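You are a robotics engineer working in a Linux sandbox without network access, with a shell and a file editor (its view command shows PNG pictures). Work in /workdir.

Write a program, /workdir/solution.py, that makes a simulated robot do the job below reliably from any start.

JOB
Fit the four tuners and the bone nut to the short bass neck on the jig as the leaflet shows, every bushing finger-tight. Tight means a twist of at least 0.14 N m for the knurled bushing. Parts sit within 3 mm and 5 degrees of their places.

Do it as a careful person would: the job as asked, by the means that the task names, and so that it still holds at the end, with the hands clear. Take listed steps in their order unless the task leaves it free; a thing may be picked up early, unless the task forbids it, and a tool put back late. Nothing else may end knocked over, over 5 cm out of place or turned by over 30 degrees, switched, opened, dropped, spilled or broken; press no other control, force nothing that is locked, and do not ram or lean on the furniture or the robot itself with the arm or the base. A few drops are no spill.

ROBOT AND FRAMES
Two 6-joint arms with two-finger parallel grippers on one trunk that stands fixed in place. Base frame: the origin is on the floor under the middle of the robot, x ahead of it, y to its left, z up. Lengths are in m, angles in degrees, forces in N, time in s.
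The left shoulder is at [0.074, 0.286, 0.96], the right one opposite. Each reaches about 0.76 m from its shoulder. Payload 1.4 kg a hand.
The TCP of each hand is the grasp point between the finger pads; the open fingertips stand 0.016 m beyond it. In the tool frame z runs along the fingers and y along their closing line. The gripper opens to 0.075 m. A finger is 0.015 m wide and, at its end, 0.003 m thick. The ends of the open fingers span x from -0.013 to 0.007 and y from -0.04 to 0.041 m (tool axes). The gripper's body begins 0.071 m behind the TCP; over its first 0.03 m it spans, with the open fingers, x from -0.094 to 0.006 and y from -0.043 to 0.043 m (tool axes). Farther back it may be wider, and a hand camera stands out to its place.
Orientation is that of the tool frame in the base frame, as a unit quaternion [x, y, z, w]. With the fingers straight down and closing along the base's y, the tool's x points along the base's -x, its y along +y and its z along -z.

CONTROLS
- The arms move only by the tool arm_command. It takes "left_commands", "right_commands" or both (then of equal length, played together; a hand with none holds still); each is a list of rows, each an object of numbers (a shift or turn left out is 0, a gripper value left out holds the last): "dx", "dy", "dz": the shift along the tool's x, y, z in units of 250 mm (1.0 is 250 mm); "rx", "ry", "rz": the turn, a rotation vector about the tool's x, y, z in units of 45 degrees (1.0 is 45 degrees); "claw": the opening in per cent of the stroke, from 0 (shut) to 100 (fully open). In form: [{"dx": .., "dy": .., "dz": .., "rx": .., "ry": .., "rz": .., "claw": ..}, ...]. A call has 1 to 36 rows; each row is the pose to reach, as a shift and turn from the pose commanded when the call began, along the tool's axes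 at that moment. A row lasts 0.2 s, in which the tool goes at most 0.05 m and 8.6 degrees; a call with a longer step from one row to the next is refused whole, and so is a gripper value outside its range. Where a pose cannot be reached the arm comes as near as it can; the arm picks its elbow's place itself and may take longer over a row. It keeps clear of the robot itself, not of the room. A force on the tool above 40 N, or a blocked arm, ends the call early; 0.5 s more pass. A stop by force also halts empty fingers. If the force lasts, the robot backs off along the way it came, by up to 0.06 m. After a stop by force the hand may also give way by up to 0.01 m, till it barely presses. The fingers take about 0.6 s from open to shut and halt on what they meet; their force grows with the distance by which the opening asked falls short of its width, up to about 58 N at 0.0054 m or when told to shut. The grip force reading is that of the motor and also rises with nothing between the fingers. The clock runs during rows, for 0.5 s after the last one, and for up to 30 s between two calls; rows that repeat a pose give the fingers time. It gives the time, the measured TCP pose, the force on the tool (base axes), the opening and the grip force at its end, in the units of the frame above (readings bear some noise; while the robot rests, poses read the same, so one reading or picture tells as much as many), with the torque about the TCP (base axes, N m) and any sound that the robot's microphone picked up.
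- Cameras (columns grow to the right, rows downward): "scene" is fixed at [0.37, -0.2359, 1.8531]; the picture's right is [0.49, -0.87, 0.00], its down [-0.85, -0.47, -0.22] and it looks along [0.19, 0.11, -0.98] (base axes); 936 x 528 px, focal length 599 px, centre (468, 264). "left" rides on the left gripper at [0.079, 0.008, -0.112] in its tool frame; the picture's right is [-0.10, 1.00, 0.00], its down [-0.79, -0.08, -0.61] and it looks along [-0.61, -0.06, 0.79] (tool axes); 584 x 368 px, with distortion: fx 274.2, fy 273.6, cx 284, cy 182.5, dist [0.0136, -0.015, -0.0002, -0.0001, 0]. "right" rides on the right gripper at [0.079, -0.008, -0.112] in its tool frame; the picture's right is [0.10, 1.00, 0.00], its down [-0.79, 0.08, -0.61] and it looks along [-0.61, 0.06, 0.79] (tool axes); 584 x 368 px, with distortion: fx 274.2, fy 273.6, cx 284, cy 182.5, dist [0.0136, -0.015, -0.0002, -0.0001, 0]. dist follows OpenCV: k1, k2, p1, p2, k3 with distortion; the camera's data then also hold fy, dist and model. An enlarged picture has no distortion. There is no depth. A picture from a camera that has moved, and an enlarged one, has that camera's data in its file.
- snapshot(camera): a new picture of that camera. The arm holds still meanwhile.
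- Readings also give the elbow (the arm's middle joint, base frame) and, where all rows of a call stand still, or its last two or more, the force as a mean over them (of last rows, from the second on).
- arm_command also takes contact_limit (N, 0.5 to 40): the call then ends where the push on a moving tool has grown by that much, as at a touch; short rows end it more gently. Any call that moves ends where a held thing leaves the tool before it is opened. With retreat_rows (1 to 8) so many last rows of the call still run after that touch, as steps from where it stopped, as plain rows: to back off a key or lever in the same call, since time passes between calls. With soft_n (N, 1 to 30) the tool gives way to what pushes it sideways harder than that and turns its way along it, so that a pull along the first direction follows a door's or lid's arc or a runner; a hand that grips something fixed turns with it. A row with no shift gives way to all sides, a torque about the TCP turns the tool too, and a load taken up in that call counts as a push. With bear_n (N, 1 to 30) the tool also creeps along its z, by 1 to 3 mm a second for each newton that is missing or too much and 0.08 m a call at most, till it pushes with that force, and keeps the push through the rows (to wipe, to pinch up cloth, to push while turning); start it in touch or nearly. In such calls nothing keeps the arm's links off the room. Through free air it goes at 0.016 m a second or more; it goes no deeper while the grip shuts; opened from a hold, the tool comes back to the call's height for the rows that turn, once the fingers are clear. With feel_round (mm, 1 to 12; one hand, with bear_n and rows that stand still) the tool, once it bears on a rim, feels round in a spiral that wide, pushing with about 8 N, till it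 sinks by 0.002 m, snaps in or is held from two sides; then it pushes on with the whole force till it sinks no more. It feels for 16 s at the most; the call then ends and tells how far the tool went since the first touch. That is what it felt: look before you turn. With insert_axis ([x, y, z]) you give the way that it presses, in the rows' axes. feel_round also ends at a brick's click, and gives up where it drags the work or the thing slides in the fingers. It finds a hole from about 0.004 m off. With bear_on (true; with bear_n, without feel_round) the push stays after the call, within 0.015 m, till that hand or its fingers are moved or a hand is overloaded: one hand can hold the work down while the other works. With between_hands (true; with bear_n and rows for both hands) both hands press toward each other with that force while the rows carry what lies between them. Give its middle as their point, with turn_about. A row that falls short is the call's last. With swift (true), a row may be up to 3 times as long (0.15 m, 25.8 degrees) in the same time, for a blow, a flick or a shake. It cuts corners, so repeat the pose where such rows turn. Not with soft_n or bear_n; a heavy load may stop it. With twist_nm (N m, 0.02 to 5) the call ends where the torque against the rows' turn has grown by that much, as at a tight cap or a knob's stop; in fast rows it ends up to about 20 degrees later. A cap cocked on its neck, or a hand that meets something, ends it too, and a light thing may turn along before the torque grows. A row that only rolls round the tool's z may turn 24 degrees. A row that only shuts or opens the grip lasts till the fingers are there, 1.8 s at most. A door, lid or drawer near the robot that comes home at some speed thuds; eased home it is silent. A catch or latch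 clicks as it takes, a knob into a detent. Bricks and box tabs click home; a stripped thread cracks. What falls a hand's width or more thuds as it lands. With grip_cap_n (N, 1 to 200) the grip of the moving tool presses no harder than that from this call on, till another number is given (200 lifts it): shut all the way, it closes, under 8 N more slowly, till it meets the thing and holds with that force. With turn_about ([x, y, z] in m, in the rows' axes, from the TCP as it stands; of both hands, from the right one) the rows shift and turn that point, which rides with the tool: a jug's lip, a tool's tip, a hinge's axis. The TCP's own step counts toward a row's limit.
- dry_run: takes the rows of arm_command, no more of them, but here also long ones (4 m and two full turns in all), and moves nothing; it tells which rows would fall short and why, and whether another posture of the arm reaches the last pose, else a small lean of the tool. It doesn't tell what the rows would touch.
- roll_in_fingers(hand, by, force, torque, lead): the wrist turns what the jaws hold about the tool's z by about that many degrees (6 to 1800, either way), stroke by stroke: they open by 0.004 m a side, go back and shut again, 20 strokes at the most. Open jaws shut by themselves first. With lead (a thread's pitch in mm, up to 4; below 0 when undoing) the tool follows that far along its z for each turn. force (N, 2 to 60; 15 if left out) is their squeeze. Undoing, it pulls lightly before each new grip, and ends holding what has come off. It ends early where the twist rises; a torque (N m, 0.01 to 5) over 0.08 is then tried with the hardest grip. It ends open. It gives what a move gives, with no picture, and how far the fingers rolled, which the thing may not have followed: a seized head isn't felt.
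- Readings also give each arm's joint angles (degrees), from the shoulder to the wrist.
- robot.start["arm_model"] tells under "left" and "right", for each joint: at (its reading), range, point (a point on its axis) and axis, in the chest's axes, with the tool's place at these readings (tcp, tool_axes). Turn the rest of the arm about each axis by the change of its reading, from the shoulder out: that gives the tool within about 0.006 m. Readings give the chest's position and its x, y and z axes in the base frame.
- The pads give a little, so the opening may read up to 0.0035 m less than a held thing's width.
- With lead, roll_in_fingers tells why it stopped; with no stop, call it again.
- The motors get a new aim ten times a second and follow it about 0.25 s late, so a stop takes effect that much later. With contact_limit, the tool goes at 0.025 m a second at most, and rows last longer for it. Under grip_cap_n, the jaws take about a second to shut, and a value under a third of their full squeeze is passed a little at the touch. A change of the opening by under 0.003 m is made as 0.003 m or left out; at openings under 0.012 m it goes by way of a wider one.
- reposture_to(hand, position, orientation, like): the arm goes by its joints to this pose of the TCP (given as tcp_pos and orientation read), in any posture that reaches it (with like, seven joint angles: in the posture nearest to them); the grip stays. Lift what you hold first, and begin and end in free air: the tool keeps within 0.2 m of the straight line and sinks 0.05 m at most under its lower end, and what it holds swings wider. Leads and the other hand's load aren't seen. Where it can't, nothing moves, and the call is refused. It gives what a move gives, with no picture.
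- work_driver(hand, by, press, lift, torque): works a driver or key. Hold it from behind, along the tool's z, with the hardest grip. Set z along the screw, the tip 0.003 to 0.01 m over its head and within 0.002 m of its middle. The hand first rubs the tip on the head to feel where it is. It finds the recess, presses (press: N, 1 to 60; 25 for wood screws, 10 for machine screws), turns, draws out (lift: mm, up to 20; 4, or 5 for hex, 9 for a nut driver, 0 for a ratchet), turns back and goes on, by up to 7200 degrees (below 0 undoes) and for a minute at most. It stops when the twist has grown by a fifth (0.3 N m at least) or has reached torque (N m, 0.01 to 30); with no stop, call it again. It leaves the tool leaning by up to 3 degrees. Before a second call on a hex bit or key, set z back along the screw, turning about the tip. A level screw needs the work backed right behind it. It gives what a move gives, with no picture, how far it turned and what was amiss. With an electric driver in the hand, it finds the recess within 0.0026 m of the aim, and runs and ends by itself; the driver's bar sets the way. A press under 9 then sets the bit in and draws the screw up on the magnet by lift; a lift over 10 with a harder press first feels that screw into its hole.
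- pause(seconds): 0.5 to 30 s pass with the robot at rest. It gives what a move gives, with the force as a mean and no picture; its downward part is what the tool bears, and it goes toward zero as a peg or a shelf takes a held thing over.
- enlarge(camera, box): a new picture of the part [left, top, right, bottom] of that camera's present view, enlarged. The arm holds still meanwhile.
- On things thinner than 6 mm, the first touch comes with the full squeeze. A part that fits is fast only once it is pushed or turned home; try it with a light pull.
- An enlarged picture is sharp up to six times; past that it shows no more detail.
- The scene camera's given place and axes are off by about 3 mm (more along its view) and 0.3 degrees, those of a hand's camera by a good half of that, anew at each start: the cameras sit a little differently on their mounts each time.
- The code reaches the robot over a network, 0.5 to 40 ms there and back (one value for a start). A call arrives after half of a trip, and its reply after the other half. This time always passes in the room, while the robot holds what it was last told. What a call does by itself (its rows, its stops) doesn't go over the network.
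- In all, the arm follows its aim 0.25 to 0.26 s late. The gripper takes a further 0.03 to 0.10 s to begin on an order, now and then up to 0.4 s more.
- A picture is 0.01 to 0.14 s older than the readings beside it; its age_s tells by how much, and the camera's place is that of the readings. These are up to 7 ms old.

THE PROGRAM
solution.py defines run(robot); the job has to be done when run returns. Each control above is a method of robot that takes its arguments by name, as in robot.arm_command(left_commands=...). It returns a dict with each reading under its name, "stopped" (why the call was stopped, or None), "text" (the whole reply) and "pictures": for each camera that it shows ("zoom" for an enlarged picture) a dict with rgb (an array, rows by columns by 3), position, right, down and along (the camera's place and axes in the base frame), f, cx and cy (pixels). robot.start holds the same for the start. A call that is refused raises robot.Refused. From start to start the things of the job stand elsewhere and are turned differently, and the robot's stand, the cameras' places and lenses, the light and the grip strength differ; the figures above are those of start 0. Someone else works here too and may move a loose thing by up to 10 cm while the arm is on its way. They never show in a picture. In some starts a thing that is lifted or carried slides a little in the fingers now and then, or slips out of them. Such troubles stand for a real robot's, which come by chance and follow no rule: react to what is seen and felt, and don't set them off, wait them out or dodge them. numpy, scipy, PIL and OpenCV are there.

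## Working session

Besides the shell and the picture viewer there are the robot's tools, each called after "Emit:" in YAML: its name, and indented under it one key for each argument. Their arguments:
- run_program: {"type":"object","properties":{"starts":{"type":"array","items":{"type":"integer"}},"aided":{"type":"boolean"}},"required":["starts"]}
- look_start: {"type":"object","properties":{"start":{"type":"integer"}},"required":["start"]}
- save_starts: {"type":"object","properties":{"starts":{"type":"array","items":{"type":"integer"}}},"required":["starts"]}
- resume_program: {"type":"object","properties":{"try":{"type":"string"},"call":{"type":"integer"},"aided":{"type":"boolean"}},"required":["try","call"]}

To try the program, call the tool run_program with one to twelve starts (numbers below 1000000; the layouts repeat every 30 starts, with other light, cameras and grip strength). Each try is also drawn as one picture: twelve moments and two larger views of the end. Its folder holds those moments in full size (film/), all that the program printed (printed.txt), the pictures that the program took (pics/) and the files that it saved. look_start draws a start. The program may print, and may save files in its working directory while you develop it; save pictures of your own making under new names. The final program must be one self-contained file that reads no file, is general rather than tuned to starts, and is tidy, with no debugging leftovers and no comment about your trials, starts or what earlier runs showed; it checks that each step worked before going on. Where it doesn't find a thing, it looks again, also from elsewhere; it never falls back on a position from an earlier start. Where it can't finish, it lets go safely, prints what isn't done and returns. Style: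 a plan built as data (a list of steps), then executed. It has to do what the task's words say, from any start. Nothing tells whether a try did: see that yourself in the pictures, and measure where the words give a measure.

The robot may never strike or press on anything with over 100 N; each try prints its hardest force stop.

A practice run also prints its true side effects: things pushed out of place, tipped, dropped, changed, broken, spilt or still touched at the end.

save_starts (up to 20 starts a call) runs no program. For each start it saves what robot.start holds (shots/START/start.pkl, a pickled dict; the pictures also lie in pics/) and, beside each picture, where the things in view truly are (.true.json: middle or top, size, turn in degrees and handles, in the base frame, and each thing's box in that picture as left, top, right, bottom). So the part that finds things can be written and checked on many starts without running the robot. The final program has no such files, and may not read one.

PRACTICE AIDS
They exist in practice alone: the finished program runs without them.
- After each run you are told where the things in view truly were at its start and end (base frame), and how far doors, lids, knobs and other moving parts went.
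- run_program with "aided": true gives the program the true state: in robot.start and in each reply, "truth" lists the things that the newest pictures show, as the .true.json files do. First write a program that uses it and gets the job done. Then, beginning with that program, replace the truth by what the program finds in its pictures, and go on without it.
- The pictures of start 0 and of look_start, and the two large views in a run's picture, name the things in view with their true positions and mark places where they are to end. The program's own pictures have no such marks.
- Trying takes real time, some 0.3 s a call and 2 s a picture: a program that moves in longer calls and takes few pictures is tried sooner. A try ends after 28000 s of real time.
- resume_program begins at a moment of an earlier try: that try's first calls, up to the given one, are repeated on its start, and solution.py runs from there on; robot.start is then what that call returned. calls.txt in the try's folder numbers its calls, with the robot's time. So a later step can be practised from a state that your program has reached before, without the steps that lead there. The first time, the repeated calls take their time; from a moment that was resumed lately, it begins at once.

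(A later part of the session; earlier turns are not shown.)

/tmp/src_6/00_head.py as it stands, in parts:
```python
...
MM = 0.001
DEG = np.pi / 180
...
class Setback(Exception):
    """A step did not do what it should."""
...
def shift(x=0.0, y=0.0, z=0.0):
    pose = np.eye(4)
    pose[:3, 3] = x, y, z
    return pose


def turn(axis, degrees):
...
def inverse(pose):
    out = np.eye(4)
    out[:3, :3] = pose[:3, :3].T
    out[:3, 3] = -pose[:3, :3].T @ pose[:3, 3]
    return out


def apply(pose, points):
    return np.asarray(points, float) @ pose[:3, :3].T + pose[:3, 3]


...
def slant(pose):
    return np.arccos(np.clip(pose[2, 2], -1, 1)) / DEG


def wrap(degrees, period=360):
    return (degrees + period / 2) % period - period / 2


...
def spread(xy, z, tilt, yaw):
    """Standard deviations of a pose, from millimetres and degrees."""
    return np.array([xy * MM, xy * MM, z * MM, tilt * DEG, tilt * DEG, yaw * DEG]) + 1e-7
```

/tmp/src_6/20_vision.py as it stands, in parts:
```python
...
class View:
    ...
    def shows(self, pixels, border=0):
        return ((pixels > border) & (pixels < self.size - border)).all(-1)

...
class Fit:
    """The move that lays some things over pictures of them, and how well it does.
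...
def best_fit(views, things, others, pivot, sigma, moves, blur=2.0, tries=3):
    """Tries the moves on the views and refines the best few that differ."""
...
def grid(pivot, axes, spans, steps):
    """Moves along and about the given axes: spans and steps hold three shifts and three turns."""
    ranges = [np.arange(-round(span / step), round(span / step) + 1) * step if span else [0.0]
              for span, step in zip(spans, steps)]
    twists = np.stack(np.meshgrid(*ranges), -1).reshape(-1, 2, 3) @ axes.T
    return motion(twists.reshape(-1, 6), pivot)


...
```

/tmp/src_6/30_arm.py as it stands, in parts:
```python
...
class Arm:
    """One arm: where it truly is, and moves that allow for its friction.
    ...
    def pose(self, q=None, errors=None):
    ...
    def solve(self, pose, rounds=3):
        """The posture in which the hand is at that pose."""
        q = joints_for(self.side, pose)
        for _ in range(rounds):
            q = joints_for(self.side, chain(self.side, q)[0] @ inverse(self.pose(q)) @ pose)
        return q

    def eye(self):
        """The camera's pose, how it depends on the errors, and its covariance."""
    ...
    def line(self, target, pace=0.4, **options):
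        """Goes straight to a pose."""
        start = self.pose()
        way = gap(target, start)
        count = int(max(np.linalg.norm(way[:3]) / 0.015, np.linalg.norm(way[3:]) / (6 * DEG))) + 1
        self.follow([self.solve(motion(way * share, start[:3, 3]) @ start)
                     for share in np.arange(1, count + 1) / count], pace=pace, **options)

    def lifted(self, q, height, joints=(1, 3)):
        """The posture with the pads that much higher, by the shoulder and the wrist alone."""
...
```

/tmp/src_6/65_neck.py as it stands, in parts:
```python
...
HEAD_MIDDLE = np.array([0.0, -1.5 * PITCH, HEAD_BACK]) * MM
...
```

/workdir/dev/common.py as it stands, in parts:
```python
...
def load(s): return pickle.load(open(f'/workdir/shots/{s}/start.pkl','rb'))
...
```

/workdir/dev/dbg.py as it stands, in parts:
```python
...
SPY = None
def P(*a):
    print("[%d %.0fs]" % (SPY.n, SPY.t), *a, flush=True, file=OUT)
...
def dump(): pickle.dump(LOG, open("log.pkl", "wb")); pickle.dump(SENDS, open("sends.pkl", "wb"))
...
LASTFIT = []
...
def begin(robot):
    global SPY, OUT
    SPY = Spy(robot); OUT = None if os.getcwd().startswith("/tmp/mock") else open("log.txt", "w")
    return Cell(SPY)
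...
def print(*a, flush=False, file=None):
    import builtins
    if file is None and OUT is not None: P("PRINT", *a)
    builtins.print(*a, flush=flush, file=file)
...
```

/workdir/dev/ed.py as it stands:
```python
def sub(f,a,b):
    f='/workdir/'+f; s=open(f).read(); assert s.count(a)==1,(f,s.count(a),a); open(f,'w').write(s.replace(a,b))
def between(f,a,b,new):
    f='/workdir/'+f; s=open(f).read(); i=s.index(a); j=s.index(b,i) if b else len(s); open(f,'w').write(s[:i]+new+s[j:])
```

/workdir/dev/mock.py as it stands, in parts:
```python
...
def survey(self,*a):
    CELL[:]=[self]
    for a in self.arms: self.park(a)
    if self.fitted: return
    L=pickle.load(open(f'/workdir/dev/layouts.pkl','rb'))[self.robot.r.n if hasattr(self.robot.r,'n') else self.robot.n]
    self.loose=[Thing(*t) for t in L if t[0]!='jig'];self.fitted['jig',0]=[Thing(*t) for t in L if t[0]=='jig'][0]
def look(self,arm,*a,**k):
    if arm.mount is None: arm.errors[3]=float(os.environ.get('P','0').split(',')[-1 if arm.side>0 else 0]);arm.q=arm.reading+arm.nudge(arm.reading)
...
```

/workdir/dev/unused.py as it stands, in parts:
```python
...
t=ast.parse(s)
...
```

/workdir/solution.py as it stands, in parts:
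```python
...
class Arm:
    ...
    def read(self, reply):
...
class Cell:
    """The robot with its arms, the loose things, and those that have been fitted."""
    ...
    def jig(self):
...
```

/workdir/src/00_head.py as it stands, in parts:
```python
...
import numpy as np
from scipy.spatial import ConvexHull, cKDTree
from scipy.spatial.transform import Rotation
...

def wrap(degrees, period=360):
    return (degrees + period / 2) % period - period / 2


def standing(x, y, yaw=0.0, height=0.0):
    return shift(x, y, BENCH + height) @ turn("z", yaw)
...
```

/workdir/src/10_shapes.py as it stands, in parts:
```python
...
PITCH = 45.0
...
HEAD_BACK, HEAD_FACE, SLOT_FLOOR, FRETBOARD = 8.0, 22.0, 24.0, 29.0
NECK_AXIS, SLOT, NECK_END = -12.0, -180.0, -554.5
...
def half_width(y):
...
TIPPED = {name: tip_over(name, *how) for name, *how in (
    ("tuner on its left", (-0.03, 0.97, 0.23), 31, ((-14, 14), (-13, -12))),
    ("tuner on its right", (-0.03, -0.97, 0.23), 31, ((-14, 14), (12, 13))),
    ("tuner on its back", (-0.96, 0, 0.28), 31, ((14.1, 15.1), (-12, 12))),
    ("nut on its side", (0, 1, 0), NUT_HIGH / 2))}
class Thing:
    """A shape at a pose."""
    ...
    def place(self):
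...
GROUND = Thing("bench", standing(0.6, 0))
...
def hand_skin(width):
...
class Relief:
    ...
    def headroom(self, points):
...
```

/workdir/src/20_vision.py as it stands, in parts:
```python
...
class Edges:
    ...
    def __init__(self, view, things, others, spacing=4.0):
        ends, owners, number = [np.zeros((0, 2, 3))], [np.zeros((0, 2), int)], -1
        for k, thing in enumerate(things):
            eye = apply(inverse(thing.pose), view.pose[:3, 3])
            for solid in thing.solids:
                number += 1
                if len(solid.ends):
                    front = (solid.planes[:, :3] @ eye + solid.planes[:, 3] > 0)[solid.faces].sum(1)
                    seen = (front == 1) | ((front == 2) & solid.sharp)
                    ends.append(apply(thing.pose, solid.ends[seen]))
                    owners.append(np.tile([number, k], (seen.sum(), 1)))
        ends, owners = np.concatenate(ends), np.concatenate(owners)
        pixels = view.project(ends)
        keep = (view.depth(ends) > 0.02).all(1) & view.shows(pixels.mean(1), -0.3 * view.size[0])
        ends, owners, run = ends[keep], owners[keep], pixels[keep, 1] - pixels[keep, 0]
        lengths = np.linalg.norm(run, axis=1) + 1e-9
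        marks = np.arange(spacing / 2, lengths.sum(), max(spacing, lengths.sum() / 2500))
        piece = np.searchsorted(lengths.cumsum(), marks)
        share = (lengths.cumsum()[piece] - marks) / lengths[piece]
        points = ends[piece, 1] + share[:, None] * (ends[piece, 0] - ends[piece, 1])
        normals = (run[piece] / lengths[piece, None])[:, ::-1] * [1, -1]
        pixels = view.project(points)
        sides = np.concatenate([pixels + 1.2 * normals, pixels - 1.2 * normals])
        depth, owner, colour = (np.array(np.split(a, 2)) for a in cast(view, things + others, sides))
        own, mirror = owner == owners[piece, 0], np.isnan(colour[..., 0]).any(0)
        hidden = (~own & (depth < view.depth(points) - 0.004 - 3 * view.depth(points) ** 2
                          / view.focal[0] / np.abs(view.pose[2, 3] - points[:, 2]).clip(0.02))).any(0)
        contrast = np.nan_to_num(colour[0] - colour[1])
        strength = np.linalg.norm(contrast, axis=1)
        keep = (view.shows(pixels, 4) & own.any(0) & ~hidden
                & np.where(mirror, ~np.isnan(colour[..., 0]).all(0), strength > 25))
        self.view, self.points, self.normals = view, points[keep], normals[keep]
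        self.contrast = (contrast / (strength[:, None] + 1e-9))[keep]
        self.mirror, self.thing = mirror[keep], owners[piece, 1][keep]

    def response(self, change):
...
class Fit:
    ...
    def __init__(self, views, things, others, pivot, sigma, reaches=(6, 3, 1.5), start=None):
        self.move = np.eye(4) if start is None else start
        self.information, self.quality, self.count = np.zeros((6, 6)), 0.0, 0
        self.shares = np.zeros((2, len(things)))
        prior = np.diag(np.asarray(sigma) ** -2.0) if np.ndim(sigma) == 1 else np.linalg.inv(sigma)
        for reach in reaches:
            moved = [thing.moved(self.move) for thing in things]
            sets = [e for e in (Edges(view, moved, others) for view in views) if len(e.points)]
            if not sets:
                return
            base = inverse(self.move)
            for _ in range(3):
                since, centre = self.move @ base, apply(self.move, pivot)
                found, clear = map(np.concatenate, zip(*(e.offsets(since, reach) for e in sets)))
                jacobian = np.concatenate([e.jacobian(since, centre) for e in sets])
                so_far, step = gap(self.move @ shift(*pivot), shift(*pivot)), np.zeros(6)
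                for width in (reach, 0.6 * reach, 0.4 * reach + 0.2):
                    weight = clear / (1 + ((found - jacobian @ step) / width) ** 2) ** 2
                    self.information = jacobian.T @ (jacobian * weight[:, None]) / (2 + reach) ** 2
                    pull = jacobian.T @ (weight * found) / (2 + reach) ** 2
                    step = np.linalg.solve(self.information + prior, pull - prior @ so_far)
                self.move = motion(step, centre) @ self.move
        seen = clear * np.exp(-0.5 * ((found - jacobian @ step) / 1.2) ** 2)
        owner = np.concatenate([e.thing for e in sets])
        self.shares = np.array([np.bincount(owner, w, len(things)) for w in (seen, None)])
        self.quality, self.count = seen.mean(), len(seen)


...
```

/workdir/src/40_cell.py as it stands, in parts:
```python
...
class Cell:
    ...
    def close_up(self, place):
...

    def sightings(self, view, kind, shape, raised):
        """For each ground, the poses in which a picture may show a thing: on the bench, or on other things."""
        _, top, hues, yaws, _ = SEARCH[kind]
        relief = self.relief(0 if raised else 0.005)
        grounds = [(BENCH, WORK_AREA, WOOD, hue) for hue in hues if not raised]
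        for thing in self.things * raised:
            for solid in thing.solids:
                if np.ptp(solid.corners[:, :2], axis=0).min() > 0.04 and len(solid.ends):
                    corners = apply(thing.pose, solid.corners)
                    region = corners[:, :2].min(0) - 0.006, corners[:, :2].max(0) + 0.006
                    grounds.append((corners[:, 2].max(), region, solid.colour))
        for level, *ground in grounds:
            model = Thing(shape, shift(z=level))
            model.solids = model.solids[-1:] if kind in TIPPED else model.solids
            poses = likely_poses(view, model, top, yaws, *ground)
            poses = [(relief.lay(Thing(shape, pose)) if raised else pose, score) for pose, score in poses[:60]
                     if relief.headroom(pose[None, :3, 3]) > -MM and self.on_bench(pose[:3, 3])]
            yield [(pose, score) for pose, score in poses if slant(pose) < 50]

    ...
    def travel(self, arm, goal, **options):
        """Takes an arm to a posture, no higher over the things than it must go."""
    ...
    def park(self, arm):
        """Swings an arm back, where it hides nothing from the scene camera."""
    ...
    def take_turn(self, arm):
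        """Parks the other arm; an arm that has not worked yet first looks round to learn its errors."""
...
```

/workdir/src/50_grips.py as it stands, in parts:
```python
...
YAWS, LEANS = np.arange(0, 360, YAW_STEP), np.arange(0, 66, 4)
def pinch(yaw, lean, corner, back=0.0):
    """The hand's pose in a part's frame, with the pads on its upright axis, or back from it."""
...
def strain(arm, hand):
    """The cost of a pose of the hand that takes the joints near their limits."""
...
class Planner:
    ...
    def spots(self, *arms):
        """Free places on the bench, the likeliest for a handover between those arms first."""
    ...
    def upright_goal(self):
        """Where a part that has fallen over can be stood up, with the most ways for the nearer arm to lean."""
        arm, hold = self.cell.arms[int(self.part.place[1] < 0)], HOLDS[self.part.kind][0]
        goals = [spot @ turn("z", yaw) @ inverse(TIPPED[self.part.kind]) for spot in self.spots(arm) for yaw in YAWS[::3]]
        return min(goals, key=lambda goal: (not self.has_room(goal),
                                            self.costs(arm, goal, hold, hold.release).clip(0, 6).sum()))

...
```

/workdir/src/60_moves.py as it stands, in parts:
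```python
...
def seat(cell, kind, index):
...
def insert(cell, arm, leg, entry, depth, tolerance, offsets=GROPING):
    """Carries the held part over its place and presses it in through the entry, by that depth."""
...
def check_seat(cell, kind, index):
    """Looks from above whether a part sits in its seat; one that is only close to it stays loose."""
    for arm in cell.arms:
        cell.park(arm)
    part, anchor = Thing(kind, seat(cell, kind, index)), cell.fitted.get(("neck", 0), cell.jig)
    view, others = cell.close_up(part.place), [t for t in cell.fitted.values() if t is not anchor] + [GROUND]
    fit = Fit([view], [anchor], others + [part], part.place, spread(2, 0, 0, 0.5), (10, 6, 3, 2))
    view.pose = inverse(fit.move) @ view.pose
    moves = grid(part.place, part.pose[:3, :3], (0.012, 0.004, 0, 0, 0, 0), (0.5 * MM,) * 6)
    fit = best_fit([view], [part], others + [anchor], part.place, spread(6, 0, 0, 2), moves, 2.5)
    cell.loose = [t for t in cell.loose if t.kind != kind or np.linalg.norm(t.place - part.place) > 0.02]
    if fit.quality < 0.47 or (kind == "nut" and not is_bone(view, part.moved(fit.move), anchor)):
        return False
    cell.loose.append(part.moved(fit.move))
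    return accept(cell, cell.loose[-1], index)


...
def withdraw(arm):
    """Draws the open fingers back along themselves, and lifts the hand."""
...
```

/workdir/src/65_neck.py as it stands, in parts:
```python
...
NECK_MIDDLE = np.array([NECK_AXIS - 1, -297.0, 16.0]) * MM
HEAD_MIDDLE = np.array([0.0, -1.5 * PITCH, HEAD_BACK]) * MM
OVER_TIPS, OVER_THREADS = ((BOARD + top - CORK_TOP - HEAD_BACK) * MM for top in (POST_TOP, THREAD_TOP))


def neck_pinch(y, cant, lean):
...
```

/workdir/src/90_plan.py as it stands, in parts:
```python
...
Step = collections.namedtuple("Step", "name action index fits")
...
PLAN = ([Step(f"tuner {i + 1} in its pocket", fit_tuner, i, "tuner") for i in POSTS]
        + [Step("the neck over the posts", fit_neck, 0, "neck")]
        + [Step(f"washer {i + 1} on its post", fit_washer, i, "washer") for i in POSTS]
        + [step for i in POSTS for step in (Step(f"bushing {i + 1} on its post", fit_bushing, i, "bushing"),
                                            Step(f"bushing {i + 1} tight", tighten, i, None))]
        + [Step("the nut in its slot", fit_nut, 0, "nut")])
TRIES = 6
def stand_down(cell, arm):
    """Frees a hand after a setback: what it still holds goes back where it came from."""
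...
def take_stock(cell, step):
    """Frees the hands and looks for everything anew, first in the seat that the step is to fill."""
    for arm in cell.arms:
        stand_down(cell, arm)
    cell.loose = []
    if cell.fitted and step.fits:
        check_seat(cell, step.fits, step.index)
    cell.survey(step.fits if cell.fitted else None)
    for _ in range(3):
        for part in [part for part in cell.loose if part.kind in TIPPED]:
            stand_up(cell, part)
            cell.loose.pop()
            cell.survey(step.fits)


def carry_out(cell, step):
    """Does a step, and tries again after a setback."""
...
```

```bash
cd /workdir && cp -r src /tmp/src_before_heel && python - <<'E'
import sys; sys.path.insert(0,'/workdir/dev')
from ed import *
sub('src/00_head.py','from scipy.spatial import ConvexHull, cKDTree','from scipy.spatial import ConvexHull')
sub('src/00_head.py','''def wrap(degrees, period=360):
    return (degrees + period / 2) % period - period / 2


''','')
sub('src/20_vision.py','''        ends, owners, number = [np.zeros((0, 2, 3))], [np.zeros((0, 2), int)], -1
        for k, thing in enumerate(things):''','''        ends, owners, number = [np.zeros((0, 2, 3))], [np.zeros(0, int)], -1
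        for thing in things:''')
sub('src/20_vision.py','owners.append(np.tile([number, k], (seen.sum(), 1)))','owners.append(np.full(seen.sum(), number))')
sub('src/20_vision.py','owner == owners[piece, 0]','owner == owners[piece]')
sub('src/20_vision.py','''        self.contrast = (contrast / (strength[:, None] + 1e-9))[keep]
        self.mirror, self.thing = mirror[keep], owners[piece, 1][keep]
''','''        self.contrast, self.mirror = (contrast / (strength[:, None] + 1e-9))[keep], mirror[keep]
''')
sub('src/20_vision.py','''        self.shares = np.zeros((2, len(things)))
''','')
sub('src/20_vision.py','''        owner = np.concatenate([e.thing for e in sets])
        self.shares = np.array([np.bincount(owner, w, len(things)) for w in (seen, None)])
''','')
sub('src/50_grips.py','''        goals = [spot @ turn("z", yaw) @ inverse(TIPPED[self.part.kind]) for spot in self.spots(arm) for yaw in YAWS[::3]]
''','''        tipped = inverse(TIPPED[self.part.kind])
        goals = [spot @ turn("z", yaw) @ tipped for spot in self.spots(arm) for yaw in YAWS[::3]]
''')
sub('src/40_cell.py','''    def sightings(self, view, kind, shape, raised):''','''    def clear_view(self, place, anchor, others):
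        """A close-up with the arms out of the way, brought into line with the anchor that it shows."""
        for arm in self.arms:
            self.park(arm)
        view = self.close_up(place)
        fit = Fit([view], [anchor], others, place, spread(2, 0, 0, 0.5), (10, 6, 3, 2))
        view.pose = inverse(fit.move) @ view.pose
        return view

    def sightings(self, view, kind, shape, raised):''')
sub('src/60_moves.py','''    for arm in cell.arms:
        cell.park(arm)
    part, anchor = Thing(kind, seat(cell, kind, index)), cell.fitted.get(("neck", 0), cell.jig)
    view, others = cell.close_up(part.place), [t for t in cell.fitted.values() if t is not anchor] + [GROUND]
    fit = Fit([view], [anchor], others + [part], part.place, spread(2, 0, 0, 0.5), (10, 6, 3, 2))
    view.pose = inverse(fit.move) @ view.pose
''','''    part, anchor = Thing(kind, seat(cell, kind, index)), cell.fitted.get(("neck", 0), cell.jig)
    others = [t for t in cell.fitted.values() if t is not anchor] + [GROUND]
    view = cell.clear_view(part.place, anchor, others + [part])
''')
sub('src/65_neck.py','''HEAD_MIDDLE = np.array([0.0, -1.5 * PITCH, HEAD_BACK]) * MM
''','''HEAD_MIDDLE = np.array([0.0, -1.5 * PITCH, HEAD_BACK]) * MM
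HEEL_SIDE = np.array([NECK_AXIS - half_width(-510), -510.0, 0.0]) * MM
FINGERTIP = np.array([-5.9, 0.0, 14.3]) * MM
''')
open('src/65_neck.py','a').write('''

def heel_lag(cell, neck, goal):
    """Looks from above how the neck is turned about its head, and tells how far the heel is short of its place."""
    heel, head = apply(goal, HEEL_SIDE), apply(goal, HEAD_MIDDLE)
    view = cell.clear_view(heel, cell.jig, [neck, GROUND])
    moves = grid(head, np.eye(3), (0, 0, 0, 0, 0, 1.5 * DEG), (0.1 * DEG,) * 6)
    fit = best_fit([view], [Thing("neck", goal)], [cell.jig, GROUND], head, spread(0.5, 0, 0, 1), moves, 2.5)
    if fit.quality < 0.3:
        raise Setback("the heel is not to be seen")
    neck.pose = fit.move @ goal
    return (heel - apply(neck.pose, HEEL_SIDE)) @ goal[:3, 0]


def push_heel(cell, goal):
    """Pushes the heel with shut fingers, ever harder, till their tip is where its side belongs."""
    relief, forward = cell.relief(0.003), goal[:3, 0]
    hands = [goal @ shift(*HEEL_SIDE) @ pinch(yaw, lean, 8, 28) for yaw in (0, 12, -12, 24, -24) for lean in LEANS[10:]]
    hands = [hand for hand in hands if relief.headroom(apply(hand, hand_skin(0))) > 0.005]
    costs = [(strain(arm, shift(*0.03 * forward) @ hand), arm, hand) for arm in cell.arms for hand in hands]
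    cost, arm, hand = min(costs, key=lambda entry: entry[0], default=(np.inf, None, None))
    if cost == np.inf:
        raise Setback("no arm gets to the heel")
    cell.take_turn(arm)
    cell.travel(arm, arm.lifted(arm.solve(hand), 0.03), width=0)
    cell.look(arm)
    arm.line(hand)
    cell.look(arm)
    for push in np.arange(0.008, 0.036, 0.002):
        arm.follow([arm.solve(shift(*push * forward) @ hand)], pace=0.2)
        if apply(inverse(goal) @ arm.pose(), FINGERTIP)[0] > HEEL_SIDE[0] - 1.5 * MM:
            break
    withdraw(arm)


def align_neck(cell, index):
    """The posts leave the heel some play, and both the release and the tightening draw it toward the robot."""
    neck, goal = cell.fitted["neck", index], seat(cell, "neck", index)
    if heel_lag(cell, neck, goal) > 0.003:
        push_heel(cell, goal)
        if heel_lag(cell, neck, goal) > 0.0055:
            raise Setback("the neck stays askew on the jig")
    neck.pose = goal
''')
sub('src/90_plan.py','''        + [Step("the neck over the posts", fit_neck, 0, "neck")]
''','''        + [Step("the neck over the posts", fit_neck, 0, "neck"), Step("the neck in line", align_neck, 0, None)]
''')
sub('src/90_plan.py','''        + [Step("the nut in its slot", fit_nut, 0, "nut")])''','''        + [Step("the neck still in line", align_neck, 0, None), Step("the nut in its slot", fit_nut, 0, "nut")])''')
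E
cat > dev/e19.py <<'E'
def truth(tag):
    if os.getcwd().startswith("/tmp/mock"): return
    SPY.snapshot(camera="scene")
    T = SPY.truth["things"] if isinstance(SPY.truth, dict) else SPY.truth
    P("TRUE", tag, [(t["centre"], t["tilt"]) for t in T if "neck" in t["name"]], [(t["tilt"], t["centre"][0], t["centre"][2]) for t in T if t["name"] == "bass tuner"])
_lag, _follow = heel_lag, Arm.follow
def heel_lag(cell, neck, goal):
    r = _lag(cell, neck, goal); P("HEEL lag %.1f q %.2f n %d" % (r / MM, LASTFIT[0].quality, LASTFIT[0].count)); truth("lag")
    if os.getcwd().startswith("/tmp/mock"): return 0.004
    return r
_push = push_heel
def push_heel(cell, goal):
    def follow(self, path, **k):
        _follow(self, path, **k)
        P("  tip", self.name, (apply(inverse(goal) @ self.pose(), FINGERTIP) - HEEL_SIDE) / MM, "lean %.0f yaw %.0f" % (180 - slant(self.pose()), np.arctan2(-self.pose()[0, 1], self.pose()[1, 1]) / DEG), "F", self.force)
    Arm.follow = follow
    try: _push(cell, goal)
    finally: Arm.follow = _follow
def run(robot):
    global FINGERTIP
    cell = begin(robot)
    try:
        for step in PLAN[:6]:
            if not carry_out(cell, step): break
        else:
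            neck, goal = cell.fitted["neck", 0], seat(cell, "neck", 0)
            P("AGAIN"); heel_lag(cell, neck, goal); push_heel(cell, goal); heel_lag(cell, neck, goal)
            P("OVER"); FINGERTIP = FINGERTIP - (0, 0, 0.03)
            push_heel(cell, goal); heel_lag(cell, neck, goal)
    except Exception:
        traceback.print_exc()
    for arm in cell.arms:
        with contextlib.suppress(Setback, SPY.Refused): stand_down(cell, arm)
    dump()
E
python dev/build.py; python dev/unused.py; python dev/build.py dev/dbg.py dev/e19.py; time python dev/mock.py 9 2>&1 | tail -75
```

```text
built 2116 lines
once: []
attr never read set()
long []
built 2330 lines
[49 100s]  settle [  5.4  -2.6 -19.1  -0.1  -1.4  -0. ] -> [ 0.5 -0.1  0.1  0.5 -0.2  0.2] 1 steps 
[49 100s]  settle [ 0.5 -0.1  0.1  0.5 -0.2  0.2]
[50 102s]  press [ -4.2   0.5 -16.7   0.2   1.5   0. ] of 12.9 F [0.7, 0.0, 0.0] part [709.4 213.8  14. ]
[52 104s]  fingers 30.0 -> 30.0  0 N
[53 106s]  accept tuner [0. 0. 0. 0. 0. 0.] True
[53 106s] STEP tuner 3 in its pocket
[53 106s] LEG tuner left 463,154 y14 l48 -> 707,168 y0 l48 w 11.8 tilt 0.0 last cost 1.0 cpu 2.8
[54 109s]  settle [ 0.2  0.4  0.3  0.1 -0.1  0.1]
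[56 112s]  settle [-0.1  0.6 -4.7  0.2  0.1  0.1] -> [ 0. -0.  0. -0. -0. -0.] 1 steps 
[57 114s]  fingers 4.8 -> 11.8  0 N
[60 119s]  settle [  5.9   0.7 -19.3  -0.4  -1.4   0. ] -> [ 0.5 -0.2  0.1 -0.6 -0.  -0.2] 1 steps 
[60 119s]  settle [ 0.5 -0.2  0.1 -0.6 -0.  -0.2]
[61 121s]  press [ -4.1   1.  -16.7   0.4   1.5   0. ] of 12.9 F [0.7, 0.0, 0.0] part [709.5 169.2  14. ]
[63 124s]  fingers 30.0 -> 30.0  0 N
[64 125s]  accept tuner [0. 0. 0. 0. 0. 0.] True
[64 125s] STEP tuner 4 in its pocket
[64 125s] LEG tuner left 465,62 y-27 l48 -> 707,125 y-12 l48 w 11.8 tilt 0.0 last cost 1.0 cpu 3.0
[65 128s]  settle [-1.1 -2.1  0.2 -0.1  0.  -0.4]
[67 131s]  settle [-1.4 -1.9 -4.7 -0.   0.2 -0.4] -> [-0.  -0.1  0.   0.3 -0.2  0.2] 1 steps 
[68 133s]  fingers 4.8 -> 11.8  0 N
[71 139s]  settle [  6.    1.1 -19.2  -0.4  -1.4   0.2] -> [ 0.5 -0.2  0.1 -0.6 -0.  -0.4] 1 steps 
[71 139s]  settle [ 0.5 -0.2  0.1 -0.6 -0.  -0.4]
[72 141s]  press [ -4.    1.2 -16.7   0.4   1.4   0. ] of 12.9 F [0.7, 0.0, 0.0] part [709.6 124.4  14. ]
[74 143s]  fingers 30.0 -> 30.0  0 N
[75 145s]  accept tuner [0. 0. 0. 0. 0. 0.] True
[75 145s] STEP the neck over the posts
[75 145s] LEG neck right y -315 cant 24 lean 35 roll 10 width 44.1 cost 5.5 cpu 2.3
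[79 162s] LEG neck right y -315 cant 24 lean 35 roll 10 width 44.1 cost 5.5 cpu 2.3
[81 166s]  settle [ 1.  -2.   0.1  0.  -0.  -0.2]
[83 169s]  settle [ 0.9  0.6 -2.5  0.2  0.1  0.1] -> [ 0.3 -0.1  0.4 -0.   0.2  0. ] 1 steps 
[84 171s]  fingers 0.0 -> 44.1  0 N
[85 173s]   head [-107.5    7.2    0.1   -0.     0.    -0. ] w 44.1 F [0.7, -0.5, 0.3] lag [ 0.1 -0.8 -0.7 -2.7 -0.9 -0.2]
[86 176s]   head [-107.6    7.5   58.1    0.    -0.    -0. ] w 44.1 F [0.7, -0.5, 0.3] lag [ 0.1 -0.8 -0.7 -2.7 -0.9 -0.2]
[87 179s]   head [  2.8  -1.7  59.6   0.6 -10.3  -0.3] w 44.1 F [0.7, -0.5, 0.3] lag [-0.  -1.  -0.8 -3.3 -1.5 -0.4]
[88 180s]  settle [  0.9   2.9 -11.6   1.   -1.5   0.4] -> [ 0.5  0.1 -0.1  0.4 -0.7 -0.1] 1 steps 
[88 180s]   head [  1.7   0.6  48.1   1.  -10.3   0.2] w 44.1 F [0.7, -0.5, 0.3] lag [ 0.  -0.4 -0.9 -5.4 -1.6 -0.9]
[88 180s]  settle [ 0.5  0.1 -0.1  0.4 -0.7 -0.1]
[89 182s]  press [ -4.5  -1.6 -22.8  -0.6   1.9  -0. ] of 23.1 F [0.7, -0.5, 0.3] part [711.2 257.2  46.4]
[89 182s]   head [-3.2 -1.1 21.9  0.4 -8.4  0.2] w 44.1 F [0.7, -0.5, 0.3] lag [ 0.  -0.4 -0.8 -3.2 -0.9 -0.4]
[91 184s]  fingers 58.6 -> 58.6  0 N
[92 186s]  accept neck [0. 0. 0. 0. 0. 0.] True
[92 186s] ABOVE neck True q 1.00 n 1
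[92 186s] STEP the neck in line
Traceback (most recent call last):
  File "/workdir/solution.py", line 2318, in run
    if not carry_out(cell, step): break
           ~~~~~~~~~^^^^^^^^^^^^
  File "/workdir/solution.py", line 2268, in carry_out
    r = _carry_out(cell, step); dump(); return r
  File "/workdir/solution.py", line 2101, in carry_out
    step.action(cell, step.index)
    ~~~~~~~~~~~^^^^^^^^^^^^^^^^^^
  File "/workdir/solution.py", line 1886, in align_neck
    if heel_lag(cell, neck, goal) > 0.003:
       ~~~~~~~~^^^^^^^^^^^^^^^^^^
  File "/workdir/solution.py", line 2302, in heel_lag
    r = _lag(cell, neck, goal); P("HEEL lag %.1f q %.2f n %d" % (r / MM, LASTFIT[0].quality, LASTFIT[0].count)); truth("lag")
  File "/workdir/solution.py", line 1853, in heel_lag
    view = cell.clear_view(heel, cell.jig, [neck, GROUND])
  File "/workdir/solution.py", line 1077, in clear_view
    fit = Fit([view], [anchor], others, place, spread(2, 0, 0, 0.5), (10, 6, 3, 2))
  File "/workdir/solution.py", line 2183, in fit_init
    _Fit(self, *a, **k); LASTFIT[:] = [self]
    ~~~~^^^^^^^^^^^^^^^
  File "/workdir/solution.py", line 529, in __init__
    sets = [e for e in (Edges(view, moved, others) for view in views) if len(e.points)]
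                       ^^^^^^^^^^^^^^^^^^^^^^^^^^^^^^^^^^^^^^^^^^^^^^
  File "/workdir/solution.py", line 529, in <genexpr>
    sets = [e for e in (Edges(view, moved, others) for view in views) if len(e.points)]
                        ~~~~~^^^^^^^^^^^^^^^^^^^^^
  File "/workdir/solution.py", line 447, in __init__
    eye = apply(inverse(thing.pose), view.pose[:3, 3])
                                     ^^^^^^^^^
AttributeError: 'NoneType' object has no attribute 'pose'
mock 9 sim 194 s, cpu 37 s
real	0m37.875s
user	0m37.466s
sys	0m0.217s
```

```bash
cd /workdir && cat dev/mock.py; cat dev/e16.py dev/e11.py; ls runs/047_start198/pics | wc -l; ls runs/047_start198/pics | tail; ls runs/047_start190/pics | sed -n 1,200p | tr '\n' ' '
```

```text
"""Kinematic mock: perfect looks, ideal friction. usage: mock.py start..."""
import sys,pickle,os,numpy as np,time
G={'__name__':'sol'};exec(compile(open(os.environ.get('SOL','/workdir/solution.py')).read(),'/workdir/solution.py','exec'),G)
globals().update({k:v for k,v in G.items() if not k.startswith('__')})
class Robot:
    Refused=RuntimeError
    def __init__(s,n):
        s.start=pickle.load(open(f'/workdir/shots/{n}/start.pkl','rb'));s.r=dict(s.start,stopped=None,text='');s.aim={};s.t=0;s.n=n
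    def put(s,h,q):
        side=1 if h=='right' else -1
        s.r[h+'_joint angles']=np.insert(q,2,0);s.r[h+'_tcp_pos']=chain(side,q)[0][:3,3];s.r['time_s']=s.t
    def reposture_to(s,hand,like,**k):
        s.aim[hand]=np.delete(like,2);s.put(hand,s.aim[hand]);s.t+=2;return dict(s.r)
    def arm_command(s,**k):
        for h in('left','right'):
            rows=k.get(h+'_commands')
            if not rows: continue
            assert len(rows)<=36
            side=1 if h=='right' else -1;T0=chain(side,s.aim[h])[0];q=np.delete(s.r[h+'_joint angles'],2);A=[a for a in CELL[0].arms if a.name==h][0]
            prev=np.zeros(6)
            for r in rows:
                cur=np.array([r[a] for a in('dx','dy','dz','rx','ry','rz')]);assert np.linalg.norm((cur-prev)[:3])*.25<.05;prev=cur
                T=T0@motion(np.array([r[a] for a in('dx','dy','dz','rx','ry','rz')])*np.repeat([.25,45*DEG],3),np.zeros(3))
                aim=s.aim[h]=joints_for(side,T);s.t+=.2
                for _ in range(2): q=np.clip(q,aim-A.lead(q,1),aim-A.lead(q,-1))
                if 'claw' in r: s.r[h+'_grip_width']=max(r['claw']*.00075,getattr(A,'mock_width',0))
            s.put(h,q)
        s.t+=.5;return dict(s.r)
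    def pause(s,seconds): s.t+=seconds;return dict(s.r)
CELL=[]
_init=Cell.__init__
def init(s,r): CELL[:]=[s];_init(s,r)
Cell.__init__=init
def survey(self,*a):
    CELL[:]=[self]
    for a in self.arms: self.park(a)
    if self.fitted: return
    L=pickle.load(open(f'/workdir/dev/layouts.pkl','rb'))[self.robot.r.n if hasattr(self.robot.r,'n') else self.robot.n]
    self.loose=[Thing(*t) for t in L if t[0]!='jig'];self.fitted['jig',0]=[Thing(*t) for t in L if t[0]=='jig'][0]
def look(self,arm,*a,**k):
    if arm.mount is None: arm.errors[3]=float(os.environ.get('P','0').split(',')[-1 if arm.side>0 else 0]);arm.q=arm.reading+arm.nudge(arm.reading)
    arm.mount=np.eye(4)
Cell.survey=survey;Cell.look=look;Cell.refit=lambda *a,**k:0.9;Cell.close_up=lambda *a:None;Spanner.look=lambda s:None;G["_cs"]=lambda c,k,i:G["accept"](c,[t for t in c.loose if t.kind==k][-1],i);G["LASTFIT"][:]=[type("F",(),dict(quality=1,count=1))]
if os.path.exists('/workdir/dev/mock_extra.py'): exec(open('/workdir/dev/mock_extra.py').read())
os.makedirs('/tmp/mock',exist_ok=True);os.chdir('/tmp/mock')
for n in sys.argv[1:]:
    t0=time.time();R=Robot(int(n));G['run'](R);print('mock',n,'sim %.0f s, cpu %.0f s'%(R.t,time.time()-t0))
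def run(robot):
    cell = begin(robot)
    which = int(abs(robot.start["right_tcp_pos"][0] + robot.start["left_tcp_pos"][1]) * 1e4) % 4
    PLAN[:] = [s for s in PLAN if s.action is not tighten or s.index == which]
    run_from(cell)
def run(robot):
    run_from(begin(robot), skip=(tighten,))
284
448_left.json
448_left.png
453_scene.json
453_scene.png
457_scene.json
457_scene.png
459_left.json
459_left.png
464_scene.json
464_scene.png
000_left.json 000_left.png 000_right.json 000_right.png 000_scene.json 000_scene.png 006_scene.json 006_scene.png 007_zoom.json 007_zoom.png 008_zoom.json 008_zoom.png 009_zoom.json 009_zoom.png 010_zoom.json 010_zoom.png 011_zoom.json 011_zoom.png 012_zoom.json 012_zoom.png 013_zoom.json 013_zoom.png 014_zoom.json 014_zoom.png 015_zoom.json 015_zoom.png 018_left.json 018_left.png 020_left.json 020_left.png 023_left.json 023_left.png 026_left.json 026_left.png 029_left.json 029_left.png 038_left.json 038_left.png 050_left.json 050_left.png 052_left.json 052_left.png 061_left.json 061_left.png 063_left.json 063_left.png 065_left.json 065_left.png 070_left.json 070_left.png 073_left.json 073_left.png 080_zoom.json 080_zoom.png 081_zoom.json 081_zoom.png 082_zoom.json 082_zoom.png 083_zoom.json 083_zoom.png 084_zoom.json 084_zoom.png 085_zoom.json 085_zoom.png 086_zoom.json 086_zoom.png 087_zoom.json 087_zoom.png 088_zoom.json 088_zoom.png 089_zoom.json 089_zoom.png 092_left.json 092_left.png 095_left.json 095_left.png 101_left.json 101_left.png 107_left.json 107_left.png 109_left.json 109_left.png 113_left.json 113_left.png 116_left.json 116_left.png 118_left.json 118_left.png 124_left.json 124_left.png 129_left.json 129_left.png 131_left.json 131_left.png 136_left.json 136_left.png 138_left.json 138_left.png 142_left.json 142_left.png 150_left.json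 150_left.png 154_left.json 154_left.png 156_left.json 156_left.png 160_left.json 160_left.png 163_left.json 163_left.png 167_left.json 167_left.png 171_left.json 171_left.png 172_zoom.json 172_zoom.png 181_zoom.json 181_zoom.png 182_zoom.json 182_zoom.png 183_zoom.json 183_zoom.png 184_zoom.json 184_zoom.png 185_zoom.json 185_zoom.png 186_zoom.json 186_zoom.png 187_zoom.json 187_zoom.png 188_zoom.json 188_zoom.png 189_zoom.json 189_zoom.png 190_zoom.json 190_zoom.png 193_left.json 193_left.png 197_left.json 197_left.png 205_left.json 205_left.png 206_zoom.json 206_zoom.png 209_left.json 209_left.png 210_zoom.json 210_zoom.png 212_left.json 212_left.png 213_zoom.json 213_zoom.png 215_left.json 215_left.png 216_zoom.json 216_zoom.png 218_left.json 218_left.png 219_zoom.json 219_zoom.png 220_left.json 220_left.png 221_zoom.json 221_zoom.png 223_left.json 223_left.png 224_zoom.json 224_zoom.png 230_zoom.json 230_zoom.png 232_left.json 232_left.png 236_left.json 236_left.png 242_left.json 242_left.png 248_left.json 248_left.png 250_left.json 250_left.png 252_left.json 252_left.png 256_left.json 256_left.png 258_left.json 258_left.png 261_left.json 261_left.png 267_left.json 267_left.png 270_left.json 270_left.png 272_left.json 272_left.png 274_left.json 274_left.png 279_left.json 279_left.png 281_left.json 281_left.png 
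```

```bash
cd /workdir && python - <<'E'
s=open('dev/mock.py').read()
s=s.replace("if os.path.exists('/workdir/dev/mock_extra.py')","G['_lag' if '_lag' in G else 'heel_lag']=lambda *a:0.004\nif os.path.exists('/workdir/dev/mock_extra.py')")
open('dev/mock.py','w').write(s)
E
(python dev/mock.py 9 2>&1 | sed -n '/in line/,$p' | head -60) &
cat > dev/t123.py <<'E'
import pickle,sys,numpy as np
G={'__name__':'sol'};exec(compile(open('/workdir/solution.py').read(),'s','exec'),G);globals().update({k:v for k,v in G.items() if not k.startswith('__')})
LAY=pickle.load(open('/workdir/dev/layouts.pkl','rb'))
class R: pass
for n in range(20):
    r=R();r.start=pickle.load(open(f'/workdir/shots/{n}/start.pkl','rb'));cell=Cell(r)
    cell.fitted['jig',0]=[Thing(*t) for t in LAY[n] if t[0]=='jig'][0]
    cell.loose=[Thing(*t) for t in LAY[n] if t[0] not in('jig','neck','tuner')]
    goal=seat(cell,'neck',0);cell.fitted['neck',0]=Thing('neck',turn('z',0)@goal@shift(-0.007))
    relief, forward = cell.relief(0.003), goal[:3, 0]
    hands = [(yaw,lean,goal @ shift(*HEEL_SIDE) @ pinch(yaw, lean, 8, 28)) for yaw in (0, 12, -12, 24, -24) for lean in LEANS[10:]]
    ok=[h for h in hands if relief.headroom(apply(h[2], hand_skin(0))) > 0.005]
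    costs=[(strain(arm, shift(*0.03 * forward) @ h[2]),arm.name,h[0],h[1]) for arm in cell.arms for h in ok]
    print(n,cell.jig.place*1000,len(ok),min(costs,key=lambda c:c[0]),sum(c[0]<1 for c in costs))
E
python dev/t123.py; wait
```

```text
0 [708.7 166.3 740. ] 24 (np.float64(0.0), 'right', 0, np.int64(40)) 24
1 [661.5 415.1 740. ] 26 (np.float64(0.0), 'left', -12, np.int64(56)) 29
2 [660.4 365.4 740. ] 30 (np.float64(0.0), 'right', 0, np.int64(40)) 31
3 [610.2 416.6 740. ] 27 (np.float64(0.0), 'left', 0, np.int64(52)) 40
4 [660.3 417.5 740. ] 28 (np.float64(0.0), 'left', -12, np.int64(56)) 36
5 [661.3 414.5 740. ] 30 (np.float64(0.0), 'left', -12, np.int64(56)) 37
6 [709.4 366.1 740. ] 23 (np.float64(0.0), 'right', 0, np.int64(40)) 22
7 [609.5 366.8 740. ] 25 (np.float64(0.0), 'left', -12, np.int64(56)) 30
8 [710.3 365.6 740. ] 27 (np.float64(0.0), 'right', 0, np.int64(40)) 25
9 [713.5 258.2 740. ] 29 (np.float64(0.0), 'right', 0, np.int64(40)) 29
10 [660.3 414.1 740. ] 29 (np.float64(0.0), 'left', -12, np.int64(56)) 33
11 [708.9 317.3 740. ] 28 (np.float64(0.0), 'right', 0, np.int64(40)) 28
12 [714.1 417.1 740. ] 28 (np.float64(0.0), 'right', 0, np.int64(44)) 21
13 [606.4 359.1 740. ] 29 (np.float64(0.0), 'left', -12, np.int64(56)) 36
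14 [658.1 367.1 740. ] 30 (np.float64(0.0), 'right', 0, np.int64(40)) 31
15 [705.9 410.7 740. ] 30 (np.float64(0.0), 'right', 0, np.int64(44)) 26
16 [607.1 468.4 740. ] 27 (np.float64(0.0), 'left', 0, np.int64(40)) 48
17 [712.3 370.8 740. ] 28 (np.float64(0.0), 'right', 0, np.int64(40)) 26
18 [710.9 309.5 740. ] 30 (np.float64(0.0), 'right', 0, np.int64(40)) 30
19 [664.6 367.9 740. ] 28 (np.float64(0.0), 'right', 0, np.int64(40)) 29
[92 186s] STEP the neck in line
[92 186s] HEEL lag 4.0 q 1.00 n 1
[93 190s]   tip right [-19.6   2.3  45.9] lean 41 yaw 0 F [ 0.7 -0.5  0.3]
[94 191s]   tip right [-19.2   2.3  16.8] lean 40 yaw 0 F [ 0.7 -0.5  0.3]
[95 192s]   tip right [-11.4  -0.1  15.4] lean 40 yaw -0 F [ 0.7 -0.5  0.3]
[96 193s]   tip right [-9.4  0.  15.6] lean 40 yaw -0 F [ 0.7 -0.5  0.3]
[97 195s]   tip right [-7.4  0.2 15.6] lean 40 yaw -0 F [ 0.7 -0.5  0.3]
[98 196s]   tip right [-5.4  0.4 15.6] lean 40 yaw -0 F [ 0.7 -0.5  0.3]
[99 197s]   tip right [-3.4  0.6 15.6] lean 40 yaw -0 F [ 0.7 -0.5  0.3]
[100 198s]   tip right [-1.5  0.8 15.6] lean 40 yaw -0 F [ 0.7 -0.5  0.3]
[101 199s]   tip right [-14.6  -0.4  29.7] lean 40 yaw -0 F [ 0.7 -0.5  0.3]
[102 201s]   tip right [-14.5  -0.4  60.1] lean 41 yaw -0 F [ 0.7 -0.5  0.3]
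[102 201s] HEEL lag 4.0 q 1.00 n 1
[102 201s] AGAIN
[102 201s] HEEL lag 4.0 q 1.00 n 1
[103 202s]   tip right [-19.2  -0.9  47. ] lean 41 yaw -0 F [ 0.7 -0.5  0.3]
[104 203s]   tip right [-19.3  -0.9  15.6] lean 40 yaw -0 F [ 0.7 -0.5  0.3]
[105 205s]   tip right [-11.4  -0.2  15.4] lean 40 yaw -0 F [ 0.7 -0.5  0.3]
[106 206s]   tip right [-9.4  0.  15.6] lean 40 yaw -0 F [ 0.7 -0.5  0.3]
[107 207s]   tip right [-7.4  0.2 15.6] lean 40 yaw -0 F [ 0.7 -0.5  0.3]
[108 208s]   tip right [-5.4  0.4 15.6] lean 40 yaw -0 F [ 0.7 -0.5  0.3]
[109 209s]   tip right [-3.4  0.6 15.6] lean 40 yaw -0 F [ 0.7 -0.5  0.3]
[110 210s]   tip right [-1.5  1.  15.6] lean 40 yaw -0 F [ 0.7 -0.5  0.3]
[111 212s]   tip right [-14.6  -0.2  29.7] lean 40 yaw -0 F [ 0.7 -0.5  0.3]
[112 213s]   tip right [-14.5  -0.2  60.1] lean 41 yaw -0 F [ 0.7 -0.5  0.3]
[112 213s] HEEL lag 4.0 q 1.00 n 1
[112 213s] OVER
[113 214s]   tip right [-38.8  -0.7  69.6] lean 41 yaw -0 F [ 0.7 -0.5  0.3]
[114 216s]   tip right [-38.6  -0.7  38.6] lean 40 yaw -0 F [ 0.7 -0.5  0.3]
[115 217s]   tip right [-30.7   0.   38.4] lean 40 yaw -0 F [ 0.7 -0.5  0.3]
[116 218s]   tip right [-28.7   0.2  38.6] lean 40 yaw -0 F [ 0.7 -0.5  0.3]
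[117 219s]   tip right [-26.7   0.4  38.6] lean 40 yaw -0 F [ 0.7 -0.5  0.3]
[118 220s]   tip right [-24.7   0.6  38.6] lean 40 yaw -0 F [ 0.7 -0.5  0.3]
[119 221s]   tip right [-22.7   0.8  38.6] lean 40 yaw -0 F [ 0.7 -0.5  0.3]
[120 222s]   tip right [-20.7   1.   38.6] lean 40 yaw -0 F [ 0.7 -0.5  0.3]
[121 223s]   tip right [-18.7  -0.2  38.6] lean 40 yaw -0 F [ 0.7 -0.5  0.3]
[122 224s]   tip right [-16.7  -0.   38.6] lean 40 yaw -0 F [ 0.7 -0.5  0.3]
[123 226s]   tip right [-14.7   0.2  38.6] lean 40 yaw -0 F [ 0.7 -0.5  0.3]
[124 227s]   tip right [-12.7   0.4  38.6] lean 40 yaw -0 F [ 0.7 -0.5  0.3]
[125 228s]   tip right [-10.7   0.5  38.6] lean 40 yaw -0 F [ 0.7 -0.5  0.3]
[126 229s]   tip right [-8.8  1.1 38.6] lean 40 yaw 0 F [ 0.7 -0.5  0.3]
[127 230s]   tip right [-6.8  1.2 38.6] lean 40 yaw 0 F [ 0.7 -0.5  0.3]
[128 231s]   tip right [-4.7  0.  38.6] lean 40 yaw -0 F [ 0.7 -0.5  0.3]
[129 233s]   tip right [-17.8  -1.1  52.7] lean 40 yaw -0 F [ 0.7 -0.5  0.3]
[130 234s]   tip right [-18.1  -1.1  82.7] lean 41 yaw -0 F [ 0.7 -0.5  0.3]
[130 234s] HEEL lag 4.0 q 1.00 n 1
[132 236s]  fingers 56.1 -> 56.1  0 N
mock 9 sim 245 s, cpu 35 s
```

```bash
cd /workdir && python - <<'E'
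import sys; sys.path.insert(0,'/workdir/dev')
from ed import *
between('src/65_neck.py','''    relief, forward = cell.relief(0.003), goal[:3, 0]
''','''    cell.take_turn(arm)
    cell.travel(arm, arm.lifted(arm.solve(hand), 0.03), width=0)''','''    arm, relief, forward = cell.arms[1], cell.relief(0.003), goal[:3, 0]

    def cost(hand):
        blocked = relief.headroom(apply(hand, hand_skin(0))) < 0.005
        return np.inf if blocked else strain(arm, shift(*0.03 * forward) @ hand)

    side = goal @ shift(*HEEL_SIDE)
    hand = min((side @ pinch(yaw, lean, 8, 28) for lean in LEANS[11:] for yaw in (0, 12, -12, 24, -24)), key=cost)
    if cost(hand) == np.inf:
        raise Setback("the hand does not get to the heel")
''')
E
sed -n '/^def push_heel/,$p' src/65_neck.py; sed -i 's/for arm in cell.arms for h in ok/for arm in cell.arms[1:] for h in ok/; s/LEANS\[10:\]/LEANS[11:]/' dev/t123.py; python dev/build.py; python dev/unused.py;  python dev/build.py dev/dbg.py dev/e19.py; python dev/t123.py & python dev/mock.py 3 2>&1 | sed -n '/in line/,$p' | head -24; wait
```

```text
def push_heel(cell, goal):
    """Pushes the heel with shut fingers, ever harder, till their tip is where its side belongs."""
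    arm, relief, forward = cell.arms[1], cell.relief(0.003), goal[:3, 0]

    def cost(hand):
        blocked = relief.headroom(apply(hand, hand_skin(0))) < 0.005
        return np.inf if blocked else strain(arm, shift(*0.03 * forward) @ hand)

    side = goal @ shift(*HEEL_SIDE)
    hand = min((side @ pinch(yaw, lean, 8, 28) for lean in LEANS[11:] for yaw in (0, 12, -12, 24, -24)), key=cost)
    if cost(hand) == np.inf:
        raise Setback("the hand does not get to the heel")
    cell.take_turn(arm)
    cell.travel(arm, arm.lifted(arm.solve(hand), 0.03), width=0)
    cell.look(arm)
    arm.line(hand)
    cell.look(arm)
    for push in np.arange(0.008, 0.036, 0.002):
        arm.follow([arm.solve(shift(*push * forward) @ hand)], pace=0.2)
        if apply(inverse(goal) @ arm.pose(), FINGERTIP)[0] > HEEL_SIDE[0] - 1.5 * MM:
            break
    withdraw(arm)


def align_neck(cell, index):
    """The posts leave the heel some play, and both the release and the tightening draw it toward the robot."""
    neck, goal = cell.fitted["neck", index], seat(cell, "neck", index)
    if heel_lag(cell, neck, goal) > 0.003:
        push_heel(cell, goal)
        if heel_lag(cell, neck, goal) > 0.0055:
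            raise Setback("the neck stays askew on the jig")
    neck.pose = goal
built 2119 lines
once: []
attr never read set()
long []
built 2333 lines
0 [708.7 166.3 740. ] 19 (np.float64(0.0), 'right', 0, np.int64(44)) 19
1 [661.5 415.1 740. ] 21 (np.float64(0.0), 'right', 0, np.int64(44)) 21
2 [660.4 365.4 740. ] 25 (np.float64(0.0), 'right', 0, np.int64(44)) 25
3 [610.2 416.6 740. ] 22 (np.float64(0.0), 'right', 0, np.int64(44)) 22
4 [660.3 417.5 740. ] 23 (np.float64(0.0), 'right', 0, np.int64(44)) 23
5 [661.3 414.5 740. ] 25 (np.float64(0.0), 'right', 0, np.int64(44)) 25
6 [709.4 366.1 740. ] 18 (np.float64(0.0), 'right', 0, np.int64(44)) 18
7 [609.5 366.8 740. ] 20 (np.float64(0.0), 'right', 0, np.int64(44)) 20
8 [710.3 365.6 740. ] 22 (np.float64(0.0), 'right', 0, np.int64(44)) 21
9 [713.5 258.2 740. ] 24 (np.float64(0.0), 'right', 0, np.int64(44)) 24
10 [660.3 414.1 740. ] 24 (np.float64(0.0), 'right', 0, np.int64(44)) 24
11 [708.9 317.3 740. ] 23 (np.float64(0.0), 'right', 0, np.int64(44)) 23
12 [714.1 417.1 740. ] 23 (np.float64(0.0), 'right', 0, np.int64(44)) 19
13 [606.4 359.1 740. ] 24 (np.float64(0.0), 'right', 0, np.int64(44)) 24
14 [658.1 367.1 740. ] 25 (np.float64(0.0), 'right', 0, np.int64(44)) 25
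15 [705.9 410.7 740. ] 25 (np.float64(0.0), 'right', 0, np.int64(44)) 23
16 [607.1 468.4 740. ] 22 (np.float64(0.0), 'right', 0, np.int64(44)) 22
17 [712.3 370.8 740. ] 23 (np.float64(0.0), 'right', 0, np.int64(44)) 22
18 [710.9 309.5 740. ] 25 (np.float64(0.0), 'right', 0, np.int64(44)) 25
19 [664.6 367.9 740. ] 23 (np.float64(0.0), 'right', 0, np.int64(44)) 23
[65 122s] STEP the neck in line
[65 122s] HEEL lag 4.0 q 1.00 n 1
[66 128s]   tip left [-676.9  688.6  193.2] lean 14 yaw 120 F [-1.2  0.3 -0.6]
[67 134s]   tip right [-195.    15.   111.7] lean 5 yaw 35 F [ 0.2 -0.8  0.3]
[68 137s]   tip right [-131.8   70.5  105.8] lean 30 yaw 65 F [ 0.2 -0.8  0.3]
[69 140s]   tip right [-88.6  82.   99.8] lean 40 yaw 10 F [ 0.2 -0.8  0.3]
[70 141s]   tip right [-20.4   2.1  46.4] lean 45 yaw 0 F [ 0.2 -0.8  0.3]
[71 143s]   tip right [-20.3   1.9  16.2] lean 44 yaw 0 F [ 0.2 -0.8  0.3]
[72 144s]   tip right [-11.4  -0.5  16.2] lean 44 yaw 0 F [ 0.2 -0.8  0.3]
[73 145s]   tip right [-10.    1.1  16.2] lean 44 yaw 0 F [ 0.2 -0.8  0.3]
[74 146s]   tip right [-7.5 -0.2 16.3] lean 44 yaw 0 F [ 0.2 -0.8  0.3]
[75 147s]   tip right [-6.   1.  16.2] lean 44 yaw 0 F [ 0.2 -0.8  0.3]
[76 148s]   tip right [-3.5 -0.2 16.3] lean 44 yaw 0 F [ 0.2 -0.8  0.3]
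[77 149s]   tip right [-1.9  1.  16.2] lean 44 yaw 0 F [ 0.2 -0.8  0.3]
[78 150s]   tip right [ 0.5 -0.2 16.3] lean 44 yaw 0 F [ 0.2 -0.8  0.3]
[79 152s]   tip right [-13.   -1.7  29.6] lean 44 yaw 0 F [ 0.2 -0.8  0.3]
[80 153s]   tip right [-13.1  -1.6  59.8] lean 45 yaw 0 F [ 0.2 -0.8  0.3]
[80 153s] HEEL lag 4.0 q 1.00 n 1
[80 153s] AGAIN
[80 153s] HEEL lag 4.0 q 1.00 n 1
[81 154s]   tip right [-19.5   0.2  47.5] lean 45 yaw 0 F [ 0.2 -0.8  0.3]
[82 156s]   tip right [-19.6  -0.   16.2] lean 44 yaw 0 F [ 0.2 -0.8  0.3]
[83 157s]   tip right [-12.2   1.4  16.2] lean 44 yaw 0 F [ 0.2 -0.8  0.3]
[84 158s]   tip right [-9.6 -0.  16.2] lean 44 yaw 0 F [ 0.2 -0.8  0.3]
```

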